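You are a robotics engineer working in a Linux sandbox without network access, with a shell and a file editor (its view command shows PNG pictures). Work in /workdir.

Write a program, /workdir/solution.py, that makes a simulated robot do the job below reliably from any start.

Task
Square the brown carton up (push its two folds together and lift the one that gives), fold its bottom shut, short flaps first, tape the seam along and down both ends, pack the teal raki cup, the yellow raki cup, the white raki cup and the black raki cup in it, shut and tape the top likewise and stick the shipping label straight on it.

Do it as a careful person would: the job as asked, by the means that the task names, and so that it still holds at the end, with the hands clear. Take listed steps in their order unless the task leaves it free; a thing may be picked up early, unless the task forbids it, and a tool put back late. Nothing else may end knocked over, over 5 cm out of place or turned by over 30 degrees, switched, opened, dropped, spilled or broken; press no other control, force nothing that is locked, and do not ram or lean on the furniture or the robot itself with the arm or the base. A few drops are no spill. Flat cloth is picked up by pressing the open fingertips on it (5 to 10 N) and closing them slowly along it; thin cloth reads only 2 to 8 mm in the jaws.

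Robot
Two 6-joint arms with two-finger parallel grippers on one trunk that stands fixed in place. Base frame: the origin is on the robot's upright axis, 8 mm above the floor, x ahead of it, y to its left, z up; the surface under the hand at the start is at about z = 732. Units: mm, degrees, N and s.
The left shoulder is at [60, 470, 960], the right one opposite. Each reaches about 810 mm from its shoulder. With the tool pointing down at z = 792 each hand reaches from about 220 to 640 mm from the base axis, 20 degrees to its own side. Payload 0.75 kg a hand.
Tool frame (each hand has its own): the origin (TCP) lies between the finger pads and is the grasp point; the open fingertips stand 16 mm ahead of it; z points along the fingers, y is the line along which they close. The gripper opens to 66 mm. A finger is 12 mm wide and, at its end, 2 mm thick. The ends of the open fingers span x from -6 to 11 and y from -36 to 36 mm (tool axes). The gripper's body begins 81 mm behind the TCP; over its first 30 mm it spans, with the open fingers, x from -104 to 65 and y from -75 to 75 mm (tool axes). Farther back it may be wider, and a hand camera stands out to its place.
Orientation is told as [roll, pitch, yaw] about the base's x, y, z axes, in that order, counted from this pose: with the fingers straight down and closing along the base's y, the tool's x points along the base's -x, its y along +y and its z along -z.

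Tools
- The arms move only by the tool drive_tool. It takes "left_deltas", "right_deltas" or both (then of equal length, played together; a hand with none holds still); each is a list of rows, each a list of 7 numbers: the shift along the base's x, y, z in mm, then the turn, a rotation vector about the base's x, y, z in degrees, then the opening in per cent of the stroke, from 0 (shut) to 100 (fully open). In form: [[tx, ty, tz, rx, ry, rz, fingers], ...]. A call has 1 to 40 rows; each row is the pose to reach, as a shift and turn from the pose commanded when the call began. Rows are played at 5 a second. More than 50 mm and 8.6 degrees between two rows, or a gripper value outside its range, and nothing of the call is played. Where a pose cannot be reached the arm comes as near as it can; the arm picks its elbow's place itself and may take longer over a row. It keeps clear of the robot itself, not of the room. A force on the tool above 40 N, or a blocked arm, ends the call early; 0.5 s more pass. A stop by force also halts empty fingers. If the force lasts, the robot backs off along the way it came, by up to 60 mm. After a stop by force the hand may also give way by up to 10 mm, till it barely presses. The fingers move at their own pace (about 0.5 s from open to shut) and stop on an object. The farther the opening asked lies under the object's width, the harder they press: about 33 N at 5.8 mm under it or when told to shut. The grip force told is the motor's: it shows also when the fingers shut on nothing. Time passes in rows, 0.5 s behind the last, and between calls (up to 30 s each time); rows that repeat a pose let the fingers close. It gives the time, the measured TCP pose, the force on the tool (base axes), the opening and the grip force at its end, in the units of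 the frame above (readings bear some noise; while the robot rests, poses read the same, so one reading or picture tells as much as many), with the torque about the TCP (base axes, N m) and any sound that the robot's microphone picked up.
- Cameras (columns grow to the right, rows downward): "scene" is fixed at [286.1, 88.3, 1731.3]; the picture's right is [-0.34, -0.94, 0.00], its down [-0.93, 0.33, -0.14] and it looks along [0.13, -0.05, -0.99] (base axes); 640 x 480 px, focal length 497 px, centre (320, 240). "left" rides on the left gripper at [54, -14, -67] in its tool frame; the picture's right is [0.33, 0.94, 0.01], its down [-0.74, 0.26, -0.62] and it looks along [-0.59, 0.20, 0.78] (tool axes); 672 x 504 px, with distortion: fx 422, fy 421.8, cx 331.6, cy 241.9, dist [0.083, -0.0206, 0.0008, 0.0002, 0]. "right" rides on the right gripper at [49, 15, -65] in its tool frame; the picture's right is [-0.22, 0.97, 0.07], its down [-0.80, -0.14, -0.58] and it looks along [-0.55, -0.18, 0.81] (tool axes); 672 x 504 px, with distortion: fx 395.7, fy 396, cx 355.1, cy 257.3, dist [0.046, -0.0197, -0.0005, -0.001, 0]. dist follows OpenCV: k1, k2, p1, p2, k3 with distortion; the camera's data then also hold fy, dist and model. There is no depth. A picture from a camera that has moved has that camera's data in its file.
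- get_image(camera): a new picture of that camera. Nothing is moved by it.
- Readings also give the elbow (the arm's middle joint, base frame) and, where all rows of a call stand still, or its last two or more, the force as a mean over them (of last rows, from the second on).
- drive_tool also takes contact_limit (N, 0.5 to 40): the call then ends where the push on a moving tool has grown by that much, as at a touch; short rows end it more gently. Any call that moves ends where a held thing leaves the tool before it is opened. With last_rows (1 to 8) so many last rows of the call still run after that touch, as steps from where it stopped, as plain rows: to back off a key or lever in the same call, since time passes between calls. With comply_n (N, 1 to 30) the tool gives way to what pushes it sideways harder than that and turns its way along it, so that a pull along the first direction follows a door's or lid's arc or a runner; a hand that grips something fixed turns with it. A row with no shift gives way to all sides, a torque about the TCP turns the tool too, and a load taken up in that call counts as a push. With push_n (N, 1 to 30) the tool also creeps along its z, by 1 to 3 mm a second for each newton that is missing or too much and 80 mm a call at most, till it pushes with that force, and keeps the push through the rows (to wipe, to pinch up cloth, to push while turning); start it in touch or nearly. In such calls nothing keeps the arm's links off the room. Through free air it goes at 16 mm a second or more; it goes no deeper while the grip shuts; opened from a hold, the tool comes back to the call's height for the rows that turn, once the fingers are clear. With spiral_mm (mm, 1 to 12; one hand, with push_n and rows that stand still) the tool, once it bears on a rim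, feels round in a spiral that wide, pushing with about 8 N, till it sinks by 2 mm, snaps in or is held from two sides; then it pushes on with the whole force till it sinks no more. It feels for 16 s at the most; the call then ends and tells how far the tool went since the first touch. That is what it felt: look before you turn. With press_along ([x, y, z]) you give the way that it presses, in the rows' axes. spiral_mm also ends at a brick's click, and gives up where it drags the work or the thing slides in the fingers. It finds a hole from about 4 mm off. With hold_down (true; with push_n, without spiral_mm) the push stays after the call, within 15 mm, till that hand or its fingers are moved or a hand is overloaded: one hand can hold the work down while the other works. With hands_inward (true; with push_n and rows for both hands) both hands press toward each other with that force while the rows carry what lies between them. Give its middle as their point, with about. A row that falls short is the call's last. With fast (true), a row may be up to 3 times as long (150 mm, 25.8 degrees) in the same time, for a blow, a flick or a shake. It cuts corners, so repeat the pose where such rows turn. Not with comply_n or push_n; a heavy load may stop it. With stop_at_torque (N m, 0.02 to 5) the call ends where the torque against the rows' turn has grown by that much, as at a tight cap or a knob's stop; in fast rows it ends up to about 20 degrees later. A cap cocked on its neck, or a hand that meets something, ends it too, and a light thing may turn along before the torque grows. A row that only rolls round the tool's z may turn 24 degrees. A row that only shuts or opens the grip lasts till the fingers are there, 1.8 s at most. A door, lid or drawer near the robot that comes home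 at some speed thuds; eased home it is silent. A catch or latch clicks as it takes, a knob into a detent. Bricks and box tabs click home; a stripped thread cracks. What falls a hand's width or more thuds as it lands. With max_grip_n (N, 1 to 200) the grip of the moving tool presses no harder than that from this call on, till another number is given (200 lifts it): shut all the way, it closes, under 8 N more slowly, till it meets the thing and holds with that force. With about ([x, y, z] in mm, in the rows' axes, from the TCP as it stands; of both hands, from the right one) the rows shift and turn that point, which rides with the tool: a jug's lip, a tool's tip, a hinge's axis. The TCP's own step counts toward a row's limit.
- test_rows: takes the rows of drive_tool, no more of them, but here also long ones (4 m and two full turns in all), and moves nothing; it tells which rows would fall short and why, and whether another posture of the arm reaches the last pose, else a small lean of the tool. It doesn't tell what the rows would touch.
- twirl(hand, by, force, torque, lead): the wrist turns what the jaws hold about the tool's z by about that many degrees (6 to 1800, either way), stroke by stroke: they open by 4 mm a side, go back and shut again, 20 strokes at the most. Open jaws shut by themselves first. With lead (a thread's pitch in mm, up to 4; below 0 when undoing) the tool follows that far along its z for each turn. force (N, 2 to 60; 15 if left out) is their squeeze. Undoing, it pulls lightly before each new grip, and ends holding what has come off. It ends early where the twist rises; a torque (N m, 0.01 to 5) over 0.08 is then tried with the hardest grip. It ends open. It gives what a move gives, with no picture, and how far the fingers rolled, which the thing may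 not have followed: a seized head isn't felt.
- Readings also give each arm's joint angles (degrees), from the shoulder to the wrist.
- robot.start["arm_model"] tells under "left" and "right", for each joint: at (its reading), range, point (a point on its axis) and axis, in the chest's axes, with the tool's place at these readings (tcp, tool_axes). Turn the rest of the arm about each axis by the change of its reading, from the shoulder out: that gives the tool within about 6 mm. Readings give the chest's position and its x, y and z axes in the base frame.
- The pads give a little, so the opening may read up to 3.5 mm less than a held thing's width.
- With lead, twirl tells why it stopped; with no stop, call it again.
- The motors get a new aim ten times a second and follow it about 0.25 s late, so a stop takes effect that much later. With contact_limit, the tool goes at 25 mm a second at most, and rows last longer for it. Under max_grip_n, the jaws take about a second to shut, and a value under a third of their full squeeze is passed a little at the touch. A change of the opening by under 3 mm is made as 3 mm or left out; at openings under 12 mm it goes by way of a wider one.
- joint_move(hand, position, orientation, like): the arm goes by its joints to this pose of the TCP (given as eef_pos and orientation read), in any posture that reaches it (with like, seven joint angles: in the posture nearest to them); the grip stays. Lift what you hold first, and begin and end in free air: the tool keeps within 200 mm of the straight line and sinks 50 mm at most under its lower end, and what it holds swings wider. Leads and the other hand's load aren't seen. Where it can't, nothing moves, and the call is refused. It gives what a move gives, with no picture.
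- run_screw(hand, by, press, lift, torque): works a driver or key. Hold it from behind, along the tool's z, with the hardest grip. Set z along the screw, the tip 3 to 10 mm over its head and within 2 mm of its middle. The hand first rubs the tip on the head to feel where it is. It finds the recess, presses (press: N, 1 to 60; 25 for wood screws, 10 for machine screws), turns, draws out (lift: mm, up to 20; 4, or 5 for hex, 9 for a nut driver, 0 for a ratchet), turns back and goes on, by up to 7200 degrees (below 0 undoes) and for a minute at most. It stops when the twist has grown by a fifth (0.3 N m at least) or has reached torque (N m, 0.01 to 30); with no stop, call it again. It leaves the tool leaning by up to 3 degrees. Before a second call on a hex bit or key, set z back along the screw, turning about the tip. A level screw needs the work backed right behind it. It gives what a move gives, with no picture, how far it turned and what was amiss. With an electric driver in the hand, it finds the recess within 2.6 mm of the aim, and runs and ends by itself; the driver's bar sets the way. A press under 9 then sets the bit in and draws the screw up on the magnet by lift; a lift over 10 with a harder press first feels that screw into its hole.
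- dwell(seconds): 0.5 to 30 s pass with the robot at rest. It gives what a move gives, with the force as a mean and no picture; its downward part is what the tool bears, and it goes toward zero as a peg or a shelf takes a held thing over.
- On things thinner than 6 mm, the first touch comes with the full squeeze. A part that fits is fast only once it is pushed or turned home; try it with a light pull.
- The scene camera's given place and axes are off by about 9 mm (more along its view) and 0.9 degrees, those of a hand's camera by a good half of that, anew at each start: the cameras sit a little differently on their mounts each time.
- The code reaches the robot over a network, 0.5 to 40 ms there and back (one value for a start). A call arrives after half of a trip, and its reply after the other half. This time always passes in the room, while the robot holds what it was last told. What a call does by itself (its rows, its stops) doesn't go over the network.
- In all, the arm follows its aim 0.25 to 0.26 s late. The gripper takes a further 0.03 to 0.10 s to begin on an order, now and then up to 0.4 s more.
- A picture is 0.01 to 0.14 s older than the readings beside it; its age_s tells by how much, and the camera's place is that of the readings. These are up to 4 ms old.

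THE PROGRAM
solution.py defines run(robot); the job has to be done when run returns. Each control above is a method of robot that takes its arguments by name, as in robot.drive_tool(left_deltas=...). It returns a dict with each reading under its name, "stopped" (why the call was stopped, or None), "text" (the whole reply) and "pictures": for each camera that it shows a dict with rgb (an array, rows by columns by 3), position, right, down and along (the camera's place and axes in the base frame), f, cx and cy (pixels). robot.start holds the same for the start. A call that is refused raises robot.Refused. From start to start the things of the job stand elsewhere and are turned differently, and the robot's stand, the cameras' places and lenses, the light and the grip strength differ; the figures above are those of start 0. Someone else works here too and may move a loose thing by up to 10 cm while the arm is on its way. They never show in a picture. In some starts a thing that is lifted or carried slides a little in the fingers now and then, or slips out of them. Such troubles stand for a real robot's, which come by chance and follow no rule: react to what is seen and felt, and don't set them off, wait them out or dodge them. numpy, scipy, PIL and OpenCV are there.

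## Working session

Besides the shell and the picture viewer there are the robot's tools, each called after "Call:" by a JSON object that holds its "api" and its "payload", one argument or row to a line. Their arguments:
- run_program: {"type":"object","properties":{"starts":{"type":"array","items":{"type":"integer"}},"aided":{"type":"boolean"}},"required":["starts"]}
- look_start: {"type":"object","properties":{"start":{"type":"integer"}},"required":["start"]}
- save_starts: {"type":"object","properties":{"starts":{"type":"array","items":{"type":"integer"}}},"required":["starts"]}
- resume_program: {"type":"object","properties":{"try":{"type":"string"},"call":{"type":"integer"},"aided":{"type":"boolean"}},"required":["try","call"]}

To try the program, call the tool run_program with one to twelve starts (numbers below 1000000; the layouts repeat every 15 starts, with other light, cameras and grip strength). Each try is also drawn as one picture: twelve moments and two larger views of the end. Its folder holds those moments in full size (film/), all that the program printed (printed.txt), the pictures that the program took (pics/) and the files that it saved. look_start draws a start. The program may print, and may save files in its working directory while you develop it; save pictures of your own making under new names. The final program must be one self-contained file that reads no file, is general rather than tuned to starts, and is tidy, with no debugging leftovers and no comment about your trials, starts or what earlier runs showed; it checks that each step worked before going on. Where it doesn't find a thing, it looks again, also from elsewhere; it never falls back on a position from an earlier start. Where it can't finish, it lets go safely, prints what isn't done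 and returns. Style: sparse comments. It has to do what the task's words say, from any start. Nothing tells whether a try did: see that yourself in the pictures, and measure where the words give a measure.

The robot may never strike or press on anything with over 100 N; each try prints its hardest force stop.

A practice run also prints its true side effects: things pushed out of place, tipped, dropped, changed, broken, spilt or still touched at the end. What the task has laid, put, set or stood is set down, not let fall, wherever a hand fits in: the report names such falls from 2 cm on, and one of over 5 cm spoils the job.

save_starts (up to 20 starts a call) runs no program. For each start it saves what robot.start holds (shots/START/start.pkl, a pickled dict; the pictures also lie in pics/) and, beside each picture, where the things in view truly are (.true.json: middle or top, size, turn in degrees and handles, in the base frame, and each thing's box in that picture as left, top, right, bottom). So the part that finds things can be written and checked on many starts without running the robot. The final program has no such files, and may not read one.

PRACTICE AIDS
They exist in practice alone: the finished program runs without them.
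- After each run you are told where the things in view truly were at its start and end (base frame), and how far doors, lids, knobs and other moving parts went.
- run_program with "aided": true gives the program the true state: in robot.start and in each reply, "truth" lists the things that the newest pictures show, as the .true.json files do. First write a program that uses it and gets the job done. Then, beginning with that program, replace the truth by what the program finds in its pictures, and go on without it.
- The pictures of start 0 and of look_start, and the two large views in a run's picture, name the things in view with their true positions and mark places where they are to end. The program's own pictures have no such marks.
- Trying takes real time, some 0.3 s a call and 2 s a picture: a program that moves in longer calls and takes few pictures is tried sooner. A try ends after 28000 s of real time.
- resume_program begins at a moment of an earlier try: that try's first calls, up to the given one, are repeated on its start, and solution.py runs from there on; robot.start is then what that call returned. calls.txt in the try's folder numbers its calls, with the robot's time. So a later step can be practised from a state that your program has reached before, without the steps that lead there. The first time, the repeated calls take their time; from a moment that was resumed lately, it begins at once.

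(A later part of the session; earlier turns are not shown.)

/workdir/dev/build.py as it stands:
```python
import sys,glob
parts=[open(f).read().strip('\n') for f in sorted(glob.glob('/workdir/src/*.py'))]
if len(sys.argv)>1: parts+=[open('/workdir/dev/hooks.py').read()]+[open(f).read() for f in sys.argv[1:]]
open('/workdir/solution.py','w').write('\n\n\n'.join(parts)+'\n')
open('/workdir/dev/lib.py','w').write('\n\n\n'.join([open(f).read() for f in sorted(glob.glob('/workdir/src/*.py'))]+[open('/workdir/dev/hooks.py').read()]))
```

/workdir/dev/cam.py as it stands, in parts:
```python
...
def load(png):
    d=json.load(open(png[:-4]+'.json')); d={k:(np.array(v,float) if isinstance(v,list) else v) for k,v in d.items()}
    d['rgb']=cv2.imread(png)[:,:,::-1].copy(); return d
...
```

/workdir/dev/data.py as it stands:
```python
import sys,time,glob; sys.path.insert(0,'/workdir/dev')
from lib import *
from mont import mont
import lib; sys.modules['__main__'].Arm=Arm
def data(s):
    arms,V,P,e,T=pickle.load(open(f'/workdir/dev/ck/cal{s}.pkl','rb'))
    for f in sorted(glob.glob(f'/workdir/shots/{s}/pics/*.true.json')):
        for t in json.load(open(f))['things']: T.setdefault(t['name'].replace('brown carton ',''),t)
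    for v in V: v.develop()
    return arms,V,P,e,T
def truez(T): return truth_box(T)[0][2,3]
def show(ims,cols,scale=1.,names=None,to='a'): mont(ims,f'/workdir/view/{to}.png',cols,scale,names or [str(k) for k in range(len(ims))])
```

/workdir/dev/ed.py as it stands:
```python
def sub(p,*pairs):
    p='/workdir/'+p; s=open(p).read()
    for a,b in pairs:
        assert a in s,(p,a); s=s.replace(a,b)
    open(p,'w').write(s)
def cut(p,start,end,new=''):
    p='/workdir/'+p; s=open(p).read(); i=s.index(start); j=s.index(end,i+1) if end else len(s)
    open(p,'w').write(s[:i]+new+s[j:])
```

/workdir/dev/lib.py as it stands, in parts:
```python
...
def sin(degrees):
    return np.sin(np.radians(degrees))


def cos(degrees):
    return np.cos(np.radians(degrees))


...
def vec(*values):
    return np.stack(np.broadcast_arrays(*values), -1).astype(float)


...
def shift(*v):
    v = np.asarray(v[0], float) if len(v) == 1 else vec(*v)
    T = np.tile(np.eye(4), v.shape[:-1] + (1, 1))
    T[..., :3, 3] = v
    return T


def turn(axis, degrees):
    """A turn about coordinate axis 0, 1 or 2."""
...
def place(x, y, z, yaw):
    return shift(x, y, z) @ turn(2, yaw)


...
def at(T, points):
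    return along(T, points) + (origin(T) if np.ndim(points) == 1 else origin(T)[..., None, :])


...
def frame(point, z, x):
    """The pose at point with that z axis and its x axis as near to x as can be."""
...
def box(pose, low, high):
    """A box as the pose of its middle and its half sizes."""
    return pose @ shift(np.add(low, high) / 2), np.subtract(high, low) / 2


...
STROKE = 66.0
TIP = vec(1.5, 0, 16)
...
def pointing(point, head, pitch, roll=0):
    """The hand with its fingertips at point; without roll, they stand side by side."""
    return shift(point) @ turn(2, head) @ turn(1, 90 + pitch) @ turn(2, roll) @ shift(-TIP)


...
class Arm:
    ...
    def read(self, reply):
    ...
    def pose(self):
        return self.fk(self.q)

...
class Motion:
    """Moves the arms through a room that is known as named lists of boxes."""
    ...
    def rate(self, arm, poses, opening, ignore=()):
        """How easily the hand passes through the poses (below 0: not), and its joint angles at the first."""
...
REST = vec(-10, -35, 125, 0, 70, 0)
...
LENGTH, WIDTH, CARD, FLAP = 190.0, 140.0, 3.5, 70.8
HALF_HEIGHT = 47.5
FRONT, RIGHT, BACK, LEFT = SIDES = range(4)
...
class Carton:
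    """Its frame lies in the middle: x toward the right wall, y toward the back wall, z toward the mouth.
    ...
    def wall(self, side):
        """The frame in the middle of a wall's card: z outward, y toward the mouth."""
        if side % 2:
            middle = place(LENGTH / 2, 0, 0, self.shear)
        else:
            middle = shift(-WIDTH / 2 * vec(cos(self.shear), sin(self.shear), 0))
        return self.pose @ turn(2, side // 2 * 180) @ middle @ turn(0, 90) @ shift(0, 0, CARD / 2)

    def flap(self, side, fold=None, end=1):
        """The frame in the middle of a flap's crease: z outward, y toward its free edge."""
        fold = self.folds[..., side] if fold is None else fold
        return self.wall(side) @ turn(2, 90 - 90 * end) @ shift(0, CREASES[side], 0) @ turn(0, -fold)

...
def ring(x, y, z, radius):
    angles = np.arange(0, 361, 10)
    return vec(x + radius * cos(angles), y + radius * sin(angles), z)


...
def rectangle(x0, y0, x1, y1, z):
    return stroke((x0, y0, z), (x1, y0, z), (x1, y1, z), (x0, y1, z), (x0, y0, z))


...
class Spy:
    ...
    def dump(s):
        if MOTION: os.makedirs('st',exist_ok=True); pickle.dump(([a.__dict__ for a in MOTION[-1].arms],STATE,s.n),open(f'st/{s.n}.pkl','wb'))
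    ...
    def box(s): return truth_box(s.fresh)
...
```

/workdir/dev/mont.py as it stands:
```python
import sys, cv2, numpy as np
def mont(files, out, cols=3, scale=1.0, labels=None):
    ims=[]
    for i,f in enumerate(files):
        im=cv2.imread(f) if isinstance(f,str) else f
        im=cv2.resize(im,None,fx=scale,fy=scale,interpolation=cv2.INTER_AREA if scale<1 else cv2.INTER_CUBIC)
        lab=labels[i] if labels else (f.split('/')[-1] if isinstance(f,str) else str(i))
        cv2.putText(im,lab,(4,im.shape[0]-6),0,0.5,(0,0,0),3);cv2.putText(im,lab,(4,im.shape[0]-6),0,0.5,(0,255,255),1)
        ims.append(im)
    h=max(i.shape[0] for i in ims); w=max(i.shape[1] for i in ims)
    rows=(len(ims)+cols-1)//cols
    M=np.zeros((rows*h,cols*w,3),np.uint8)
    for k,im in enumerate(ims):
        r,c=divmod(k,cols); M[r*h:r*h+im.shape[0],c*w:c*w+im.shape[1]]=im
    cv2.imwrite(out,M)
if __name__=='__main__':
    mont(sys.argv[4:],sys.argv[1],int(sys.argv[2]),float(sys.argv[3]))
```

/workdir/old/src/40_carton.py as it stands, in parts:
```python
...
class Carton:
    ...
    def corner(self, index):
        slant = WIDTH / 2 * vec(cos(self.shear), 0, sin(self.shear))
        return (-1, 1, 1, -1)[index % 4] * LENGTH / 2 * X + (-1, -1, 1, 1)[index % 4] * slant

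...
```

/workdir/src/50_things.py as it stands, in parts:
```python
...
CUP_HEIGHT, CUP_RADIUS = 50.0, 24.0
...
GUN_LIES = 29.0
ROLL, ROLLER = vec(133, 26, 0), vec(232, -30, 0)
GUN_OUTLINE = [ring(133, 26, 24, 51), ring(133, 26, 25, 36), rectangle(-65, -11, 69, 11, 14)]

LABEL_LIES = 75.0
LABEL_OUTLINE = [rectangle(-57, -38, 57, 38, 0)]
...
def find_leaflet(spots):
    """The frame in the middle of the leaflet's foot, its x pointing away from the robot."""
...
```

View /workdir/view/a.png

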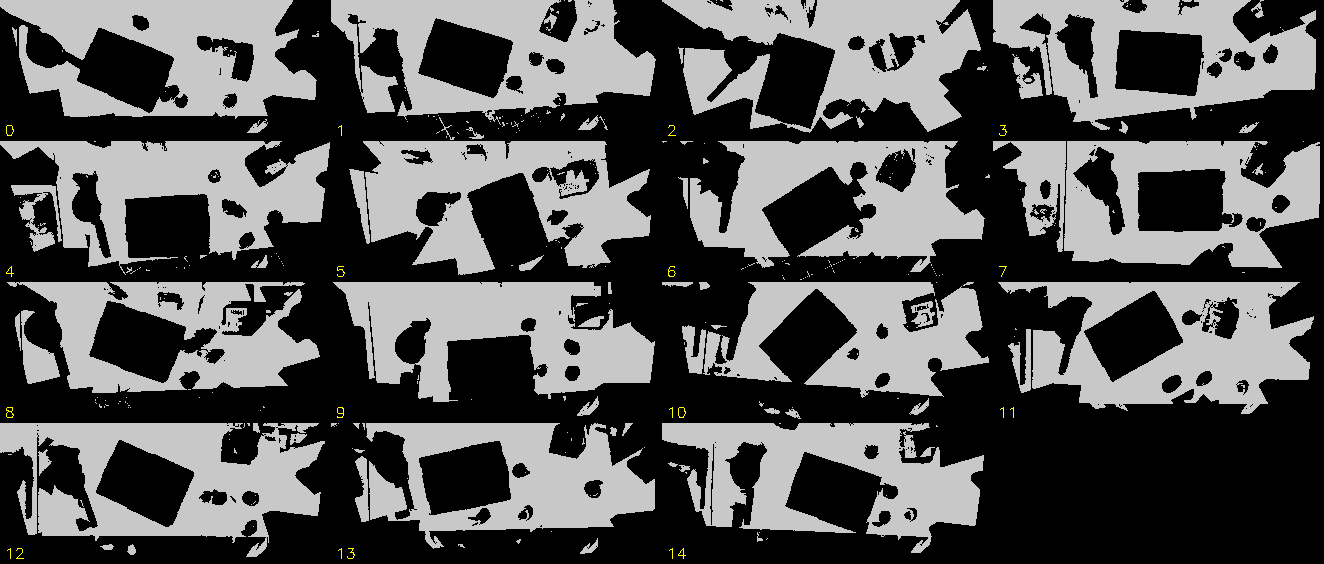

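```bash
cd /workdir && sed -n '/^def run/,$p' runs/038_start7/solution.py | cut -c1-300; grep -v '>>' runs/038_start7/out.txt | cut -c1-150 | tail -14;  grep -v '>>' runs/039_start7/out.txt | cut -c1-150 | head -14; grep -v '>>' runs/040_start7/out.txt | cut -c1-150
```

```text
def run(robot):
    spy,m,e=restore(robot,'037_start7',80); L,R=m.arms; c=true_carton(spy.fresh); zt=749.7
    u=c.pose[:3,0]; w=c.pose[:3,2]
    def span(f,gap=0): return frame(at(c.flap(BOTTOM,LEFT,f),[0,62.5,2+gap])+34*u-5*w,-Z,w)@shift(-TIP)
    def long(side,f,s,back=0,r=52):
        F=c.flap(BOTTOM,side,f); z=-F[:3,1]*cos(55)-u*np.sign(s)*sin(55)
        return frame(at(F,[0,r,0])+u*s,z,-F[:3,1]*np.sign(s))@shift(0,0,-back)
    A=L.pose; m.move(L,A,push=[0,0,-12])
    m.move(R,shift(20*u+20*Z)@R.target); m.play({R:m.sweep(R,R.ik(long(FRONT,0,75,60),R.goal),24)}); spy.log(R.q); m.move(R,long(FRONT,0,75),8); m.grip(R,0); report(spy,m,'pinch',L,R)
    for f in (10,20,30,38):
        m.move(R,long(FRONT,f,75),6,push=np.r_[0,0,-2,-u*200*min(1,f/30)]); report(spy,m,f'long{f}',L,R)
    m.move(L,shift(0,0,100)@A,8); report(spy,m,'Lout',L,R);m.move(L,shift(-120*u+20*Z)@L.target)
    for f in (55,70,78):
        m.move(R,long(FRONT,f,75),6,push=np.r_[0,0,-3,-u*100]); report(spy,m,f'long{f}',R); spy.log(R.q)
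    m.play({L:m.sweep(L,L.ik(long(BACK,0,-75,60),vec(0,0,0,0,50,0)),24)}); spy.log(L.q); m.move(L,long(BACK,0,-75),8); m.grip(L,0); report(spy,m,'pinch',L,R)
    for f in (20,40,60,78):
        m.move(L,long(BACK,f,-75),6,push=np.r_[0,0,-2,u*150*min(1,f/30)]); report(spy,m,f'long{f}',L,R); spy.log(L.q)
    spy.pic('scene')
    both(m,long(BACK,45,-75),long(FRONT,45,75)); m.play({a:[(a.goal,20,a.push)]*3 for a in m.arms}); both(m,long(BACK,45,-75,80),long(FRONT,45,75,80)); report(spy,m,'free')
    spy.pic('left');spy.pic('scene'); spy.dump()

#93 [ 32.2  47.1  73.2  82.5  86.8 -42.4]
#94 long78 wall  89  89  91 bot LRFB  89  88  72  -0 top  -0   0   ?   1 [332  50 869][-91   1 -89] R e[2 0 5] F[-3 -3  8] w3
#94 [ 31.6  49.9  71.2  85.7  89.7 -38.1]
#96 [17.4 16.9 96.2 64.9 59.7 80. ]
#98 pinch wall  89  89  91 bot LRFB  89  88  72   2 top  -0   0   ?   1 [331  49 869][-91   1 -88] L e[4 1 0] F[ 0 -1  1] w3 R e[ 2 -1  5] F[-4 -3  9]
#99 long20 wall  89  89  91 bot LRFB  88  88  71  19 top  -0   0   ?  -1 [329  50 867][-90   0 -88] L e[ 5  4 -1] F[ 6 -2  0] w3 R e[-1  0  5] F[-5 -2
#99 [ 26.5  15.7 107.2  80.5  37.6  51.6]
#100 long40 wall  89  89  91 bot LRFB  88  88  71  39 top  -0   0   ?  -1 [329  50 867][-90   0 -88] L e[ 5  4 -1] F[ 6 -3  1] w3 R e[-1  0  5] F[-5 -
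#100 [ 30.5  12.5 119.  113.8  29.1   4.7]
#101 long60 wall  89  89  91 bot LRFB  89  88  72  54 top  -0   0   ?   0 [329  50 866][-90   0 -88] L e[6 4 3] F[ 4 -1  7] w3 R e[-1  1  4] F[-6 -3 1
#101 [ 34.3  14.7 127.5 151.   38.3 -44.2]
#102 long78 wall  90  90  90 bot LRFB  89 104  75  42 top  -0   0   ?   2 [330  50 866][-90   0 -88] L e[0 0 0] F[-1  2  8] w15 R e[1 1 2] F[-2  0  6]
#102 [ 35.9  18.7 130.9 165.9  56.4 -66.6]
#106 free wall  90  90  90 bot LRFB  86  86  40  27 top  -0   0   ?   ? [323  44 866][-90   0 -84] 
#97 pinch wall  89   ?  91 bot LRFB  88  88  69  -0 top   ?   0   1   1 [329  49 866][-90   0 -88] L e[1 0 1] F[-1  1  0] w3 R e[0 0 0] F[-2 -2  3] w3
#98 long20 wall  89   ?  91 bot LRFB  88  88  69  18 top   ?   0   1   1 [328  49 866][-90   0 -88] L e[2 0 2] F[ 3 -1  1] w3 R e[0 0 0] F[-3  0  3] w
#98 [ 26.2  14.7 108.2 -99.  -40.3  51.4]
#99 long40 wall  89   ?  91 bot LRFB  88  88  69  38 top   ?   0   1   1 [328  49 866][-90   0 -88] L e[1 0 2] F[ 3 -1  1] w3 R e[0 0 0] F[-3 -1  4] w
#99 [ 30.4  11.4 120.3 -65.2 -32.    3.8]
#100 long55 wall  89   ?  91 bot LRFB  88  88  69  53 top   ?   0   1   1 [329  49 866][-90   0 -88] L e[1 0 1] F[0 2 4] w3 R e[ 0  0 -1] F[-2 -1  3] 
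#100 [ 33.4  12.8 127.  -36.2 -37.4 -35.1]
#101 long66 wall  90   ?  90 bot LRFB  89  89  74  53 top   ?   0  -5   1 [331  49 866][-88   0 -88] L e[ 5  1 13] F[-2  5 19] w5 R e[ 1 -1 -3] F[0 0 
#101 [ 34.9  15.1 130.1 -22.2 -47.3 -54. ]
#108 turned wall  90   ?  90 bot LRFB  86  86  42  41 top   ?   0   0   1 [351 124 867][ -90    0 -136] L e[1 1 1] F[1 1 1] w3 R e[-1  1 -1] F[0 0 2] 
#108 [  21.4   41.    70.3 -109.8  -80.8   22.7] [ 58.8  20.9 106.8 147.1  15.9 -96.8]
#110 free wall  90   ?  90 bot LRFB  86  85  39  28 top   ?   0   0   1 [347 127 866][ -90    0 -133] 
#114 press wall  90   ?  90 bot LRFB  86  86  47  27 top   ?   0  -4   4 [361 114 866][ -90    0 -133] R e[-11   9   5] F[-1  1  9] w66
#115 up wall  90   ?  90 bot LRFB  86  86  40  27 top   ?   0  -1   2 [363 109 866][ -90    0 -132] R e[-6  3  0] F[-1 -1 -1] w66
#110 Roff wall  90  90  90 bot LRFB  86  86  41  41 top  -0   ?   ?   1 [351 124 866][ -90    0 -136] L e[1 1 1] F[0 0 2] w3
#111 long50 wall  90  90  90 bot LRFB  87  87  41  49 top  -0   ?   ?   2 [352 124 866][ -90    0 -137] L e[-1 -1  1] F[2 0 1] w3
#111 [  20.8   39.9   76.  -104.4  -78.7   10.1]
#112 long58 wall  90  90  90 bot LRFB  87  87  41  56 top  -0   ?   ?   2 [352 125 866][ -90    0 -137] L e[-1 -1  2] F[ 4 -2  2] w3
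#112 [ 20.2  39.5  80.8 -99.  -77.8  -1.6]
#113 long66 wall  90  90  90 bot LRFB  88  88  41  64 top  -0   ?   ?   1 [352 125 866][ -90    0 -137] L e[-1 -1  1] F[1 0 3] w3
#113 [ 19.6  40.1  84.5 -93.6 -78.1 -13.8]
#119 land wall  90  90  90 bot LRFB  87  87  46  50 top  -0   ?   ?   1 [353 126 866][ -90    0 -137] R e[ 1  0 -1] F[0 0 6] w66
#122 Loff wall  90  90  90 bot LRFB  87  87  46  50 top  -0   0   ?   ? [353 126 866][ -90    0 -137] R e[ 1  0 -1] F[0 0 6] w66
#123 press wall  90  90  90 bot LRFB  89  89  75  77 top   ?   0   1   ? [352 126 866][ -90    0 -137] R e[0 4 9] F[-1  0 14] w65
#126 slide wall  93  93  87 bot LRFB  90  90  90  90 top   ?   0   ?   0 [366 141 866][ -90    0 -130] R e[-1  0  2] F[-2 -2  9] w66
#127 [ 47.5  40.4  68.3  53.6  36.9 -63.1]
```

```bash
cd /workdir && cat > src/60_holds.py <<'EOF'
# ------------------------------------------------- how the hands take hold

GUN_GRIP = frame([50, 0, 0], [cos(57), 0, -sin(57)], X)
GUN_DROOPED = frame([46, 0, -2], [cos(36), 0, -sin(36)], X)
GUN_SHAPE = np.array([[x, 0, 0, 18] for x in range(-50, 70, 25)] + [[205, -15, 0, 27], [234, -33, 0, 20]]
                     + [[130 + 30 * cos(a), 26 + 30 * sin(a), 0, 33] for a in range(0, 360, 60)])

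# Opening the carton: shear, push, lean of the left and of the right hand.
OPENING = np.array([[14, 10, 32, 20], [22, 8, 32, 20], [30, 6, 32, 25], [42, 4, 32, 30], [56, 3, 42, 35],
                    [72, 3, 42, 35]])
# The roller's way: along the seam, above the top, the gun's lean, its push along and up.
TAPE_UP = np.array([[-110, -15, -31, 3, 3], [-110, 8, -28, 3, 3], [-107, 25, -24, 2, 2], [-85, 25, -22, 3, 1],
                    [-85, 12, -20, 1, -3], [-85, 12, -20, 0, -12]])
TAPE_ON = np.array([[-70, 12, -5, 3, -8], [-30, 12, 10, 3, -8], [0, 12, 20, 3, -8], [50, 12, 30, 3, -8],
                    [92, 12, 45, 3, -8], [108, 14, 58, 3, 0], [117, 0, 66, 1, -3], [110, -12, 66, -4, -3],
                    [110, -30, 66, -4, -3], [110, -48, 66, -4, -3]])


def poke(base, u, w, side, lean, opening, tilt=0):
    """A hand leaning in from one side (1: right), its lower fingertip u along and w above the base."""
    return base @ shift(u, 0, w) @ turn(0, tilt) @ pointing([0, 0, 0], 90 + 90 * side, 90 - lean, 90 * side) \
        @ shift(0, opening / 2, 0)


def left_fold(base, lean=32, gap=0, up=0):
    return poke(base, -LENGTH / 2 - 1 - gap, 2 + up, -1, lean, 0)


def right_fold(base, shear, lean=20, tilt=0, gap=0, up=0):
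    return poke(base, LENGTH / 2 + WIDTH * cos(shear) + gap, 5 + WIDTH * sin(shear) + up, 1, lean, STROKE, tilt)


def short_pinch(carton, side, lean, back=0):
    """The fingers on both faces of an open short flap."""
    front = (side - 2) * X
    return carton.flap(side) @ frame([0, 52, 0], front * sin(lean) - Y * cos(lean), front) @ shift(0, 0, -back)


def short_push(carton, side, fold, radius=55, lean=None, gap=0):
    """Both fingertips on the outside of a short flap."""
    lean = np.interp(fold, [0, 90], [55, 35]) if lean is None else lean
    out = carton.wall(side)[:3, 2]
    return frame(at(carton.flap(side, fold), [0, radius, 4 + gap]), -out * sin(lean) - Z * cos(lean), out) @ shift(-TIP)


def short_span(carton, fold, gap=0):
    """From above, with one fingertip on each short flap."""
    x, y = carton.pose[:3, 0], carton.pose[:3, 1]
    return frame(at(carton.flap(LEFT, fold), [0, 62.5, 2 + gap]) + 34 * x - 5 * y, -Z, y) @ shift(-TIP)


def long_pinch(carton, side, fold, back=0):
    """The fingers on both faces of a long flap, near its corner."""
    return carton.flap(side, fold) @ frame([77, 52, 0], [-sin(55), -cos(55), 0], -Y) @ shift(0, 0, -back)


def clasp(carton, side, around, slant, gap=0):
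    """Both fingertips on the outside of a short wall."""
    return carton.wall(side) @ pointing([0, 0, CARD / 2 + gap + 6 * sin(slant)], around, 90 - slant)


def seam_of(carton):
    """The frame in the middle of the shut mouth, its x toward the left wall."""
    return carton.pose @ place(0, 0, HALF_HEIGHT, 180)


def gun_on(seam, s, h, lean):
    return seam @ shift(s, 0, h) @ turn(1, lean) @ frame([0, 0, 0], Y, -Z) @ shift(-ROLLER)


def cup_pinch(foot, side, tilt=0, lean=0):
    """The fingers on both sides of a cup's wall, toward foot's y (side 1) or -y."""
    return foot @ shift(0, 19.5 * side, CUP_HEIGHT - 1) @ turn(0, lean * side) @ turn(1, 180 + tilt) @ shift(-TIP[0], 0, 0)
EOF
python3 - <<'EOF'
exec(open('/workdir/dev/ed.py').read())
cut('src/50_things.py','ROLL, ROLLER =','LABEL_LIES','''ROLLER = vec(234, -33, 0)
GUN_OUTLINE = [ring(130, 26, 24.5, 54), ring(130, 26, 24.5, 38), ring(234, -33, 25, 12), rectangle(-61, -11, 66, 11, 12)]

''')
EOF
python3 dev/build.py; cat > dev/world.py <<'EOF'
exec(open('/workdir/dev/data.py').read())
class Fake: start=_st=pickle.load(open('/workdir/shots/7/start.pkl','rb'))
def world(s):
    f=f'/workdir/dev/ck/w{s}.pkl'
    if not os.path.exists(f):
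        arms,V,P,e,T=data(s); pickle.dump((find_leaflet(P),T),open(f,'wb'))
    lf,T=pickle.load(open(f,'rb')); z=truez(T); m=Motion(Fake)
    for a in m.arms: a.goal=a.q=REST
    m.room['table']=[box(np.eye(4),[100,-1900,600],[1200,1900,z])]
    m.room['leaflet']=[box(lf@turn(1,-54),[0,-300,-150],[390,300,0])]
    t=T['shipping label']; m.room['feeder']=[box(place(*t['centre'][:2],z,t['yaw']+90),[-35,-60,0],[86,60,76]),box(place(*t['centre'][:2],z,t['yaw']+90),[-57,-38,70],[57,38,76])]
    t=T['red tape gun']; g=place(*t['centre'][:2],z+29,t['yaw'])@shift(-92.7,-17.6,0); m.room['gun']=[box(g,[-61,-12,-16],[70,12,16]),box(g,[66,-28,-29],[184,80,29]),box(g,[180,-45,-29],[246,10,29])]
    for n in('teal','yellow','white','black'): m.room[n]=[box(shift(*T[n+' raki cup']['centre'][:2],z),[-23,-23,0],[23,23,51])]
    return m,z,T
LOOSE=('teal','yellow','white','black','gun','table','arm')
EOF
cat > /tmp/a.py <<'EOF'
exec(open('/workdir/dev/world.py').read())
m,z,T=world(0); L,R=m.arms; del m.room['feeder'],m.room['leaflet']
def jobs(c):
    S=seam_of(c); W=np.vstack([[[-125,-45,-33,0,0]],TAPE_UP,TAPE_ON,[[110,-46,30,0,0]]])
    return {'sL':(L,[short_push(c,LEFT,f) for f in(0,50,100)]),'sR':(R,[short_push(c,RIGHT,f) for f in(0,50,100)]+[short_push(c,RIGHT,96,40,60)]),'span':(L,[short_span(c,100,100),short_span(c,100)]),
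    'F':(R,[long_pinch(c,FRONT,0,50)]+[long_pinch(c,FRONT,f) for f in(0,25,50,72)]),'B':(L,[long_pinch(c,BACK,0,50)]+[long_pinch(c,BACK,f) for f in(0,25,50)]),
    'land':(R,[S@pointing([-20,0,h],0,50) for h in(70,0)]),'hold':(R,[S@pointing([10,0,h],42,35) for h in(60,0)]+[S@pointing([-10,-62,0],45,35)]),
    'tape':(L,[gun_on(S,*w[:3])@GUN_DROOPED for w in W]),'pL':(L,[short_pinch(c,LEFT,5,b) for b in(50,0)]),'pR':(R,[short_pinch(c,RIGHT,5,b) for b in(50,0)])}
for x,y in((420,100),(400,70),(380,90),(380,40),(365,10)):
  for hd in (-135,-125,-115):
    out=[]
    for h in (116.4,47.5):
        c=Carton(place(x,y,742+h,hd),90); out.append(' '.join('%s%3d'%(k,m.rate(a,np.array(p),30,LOOSE)[0]) for k,(a,p) in jobs(c).items()))
    print(x,y,hd,' | '.join(out))
EOF
python3 /tmp/a.py
```

```text
420 100 -135 sL 13 sR 10 span -4 F-64 B -2 land 15 hold 15 tape 15 pL 15 pR -2 | sL 11 sR  9 span -4 F  3 B -4 land 15 hold 15 tape 10 pL 15 pR 12
420 100 -125 sL 15 sR-37 span  5 F  0 B -2 land 15 hold 15 tape -2 pL 15 pR -2 | sL 15 sR-35 span  5 F  0 B -3 land 15 hold 13 tape 10 pL 15 pR 10
420 100 -115 sL 15 sR  4 span 15 F  1 B  8 land 15 hold  2 tape -2 pL 15 pR -2 | sL 15 sR  3 span 15 F  0 B 14 land 15 hold  0 tape -2 pL 15 pR -2
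400 70 -135 sL 15 sR 10 span  0 F -3 B -2 land 15 hold 15 tape 15 pL 15 pR 15 | sL 14 sR  9 span  0 F  7 B -4 land 15 hold 15 tape 15 pL 15 pR 15
400 70 -125 sL 15 sR-16 span  9 F-42 B -2 land 15 hold 15 tape -2 pL 15 pR 15 | sL 15 sR-45 span  9 F  4 B  2 land 12 hold 15 tape -2 pL 15 pR 15
400 70 -115 sL 15 sR  3 span 15 F -2 B 13 land 15 hold 15 tape -2 pL 15 pR 15 | sL 15 sR  1 span 15 F  3 B 15 land 14 hold 12 tape -2 pL 15 pR 15
380 90 -135 sL 15 sR 13 span  0 F  0 B -2 land 15 hold 15 tape 15 pL 15 pR 15 | sL 15 sR 11 span  0 F  8 B -7 land 15 hold 15 tape 15 pL 15 pR 15
380 90 -125 sL 15 sR -2 span  9 F-54 B  2 land 15 hold 15 tape -2 pL 15 pR 15 | sL 15 sR-12 span  9 F  4 B  8 land 14 hold 15 tape  2 pL 15 pR 15
380 90 -115 sL 15 sR -5 span 15 F -7 B 15 land 15 hold 15 tape -2 pL 15 pR 10 | sL 15 sR-17 span 15 F  2 B 15 land 14 hold 13 tape -2 pL 15 pR 15
380 40 -135 sL 15 sR 10 span  3 F  2 B -2 land 15 hold 15 tape -2 pL  8 pR 15 | sL 15 sR  8 span  3 F 11 B -4 land 13 hold 15 tape  8 pL 15 pR 15
380 40 -125 sL 15 sR-37 span 13 F-33 B -2 land 15 hold 15 tape -2 pL 15 pR 15 | sL 15 sR-44 span 13 F  8 B  8 land  7 hold 15 tape -2 pL 15 pR 15
380 40 -115 sL 15 sR  3 span 15 F-34 B 15 land 15 hold 15 tape -2 pL 15 pR 15 | sL 15 sR  0 span 15 F  6 B 15 land  9 hold 15 tape -2 pL 15 pR 15
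365 10 -135 sL 15 sR 10 span  6 F  4 B -2 land 15 hold 15 tape -2 pL -2 pR 15 | sL 15 sR  7 span  6 F 14 B -4 land 10 hold 15 tape -2 pL 15 pR 15
365 10 -125 sL 15 sR-25 span  5 F -2 B -2 land 14 hold 15 tape -2 pL 15 pR 15 | sL 15 sR-33 span 15 F 11 B  8 land  3 hold 15 tape -2 pL 15 pR 15
365 10 -115 sL 15 sR  3 span -2 F-78 B 15 land 15 hold 15 tape -2 pL 15 pR 15 | sL 15 sR  2 span 15 F  8 B 15 land  6 hold 15 tape -2 pL 15 pR 15
```

```bash
cd /workdir && ls && ls src dev exp && wc -l src/*.py
```

```text
dev
exp
old
pics
runs
shots
solution.py
src
start0
view
dev:
__pycache__
base0.py
build.py
cal.pkl
cam.py
ck
data.py
design.py
dry.py
ed.py
errs.py
ex.py
fitarm.py
fitarm2.py
fitflat.py
fitlag.py
grav.py
grid.py
hooks.py
kin.py
lag.py
last.sh
layouts.py
lib.py
mont.py
tcal.py
tfind.py
truths.py
world.py

exp:
cup.py
flap.py
flip.py
flip2.py
fold.py
gun.py
label.py
label2.py
lag.py
long.py
long2.py
over.py
sq.py
stand.py
still.py
survey.py
tape1.py
tape2.py
tape3.py
tape4.py
tape5.py
tape6.py
tape7.py
tape8.py
tape9.py

src:
10_geometry.py
20_arm.py
25_motion.py
30_camera.py
35_calibration.py
40_carton.py
45_vision.py
50_things.py
60_holds.py
  146 src/10_geometry.py
  139 src/20_arm.py
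  214 src/25_motion.py
   55 src/30_camera.py
   88 src/35_calibration.py
   46 src/40_carton.py
   97 src/45_vision.py
  125 src/50_things.py
   73 src/60_holds.py
  983 total
```

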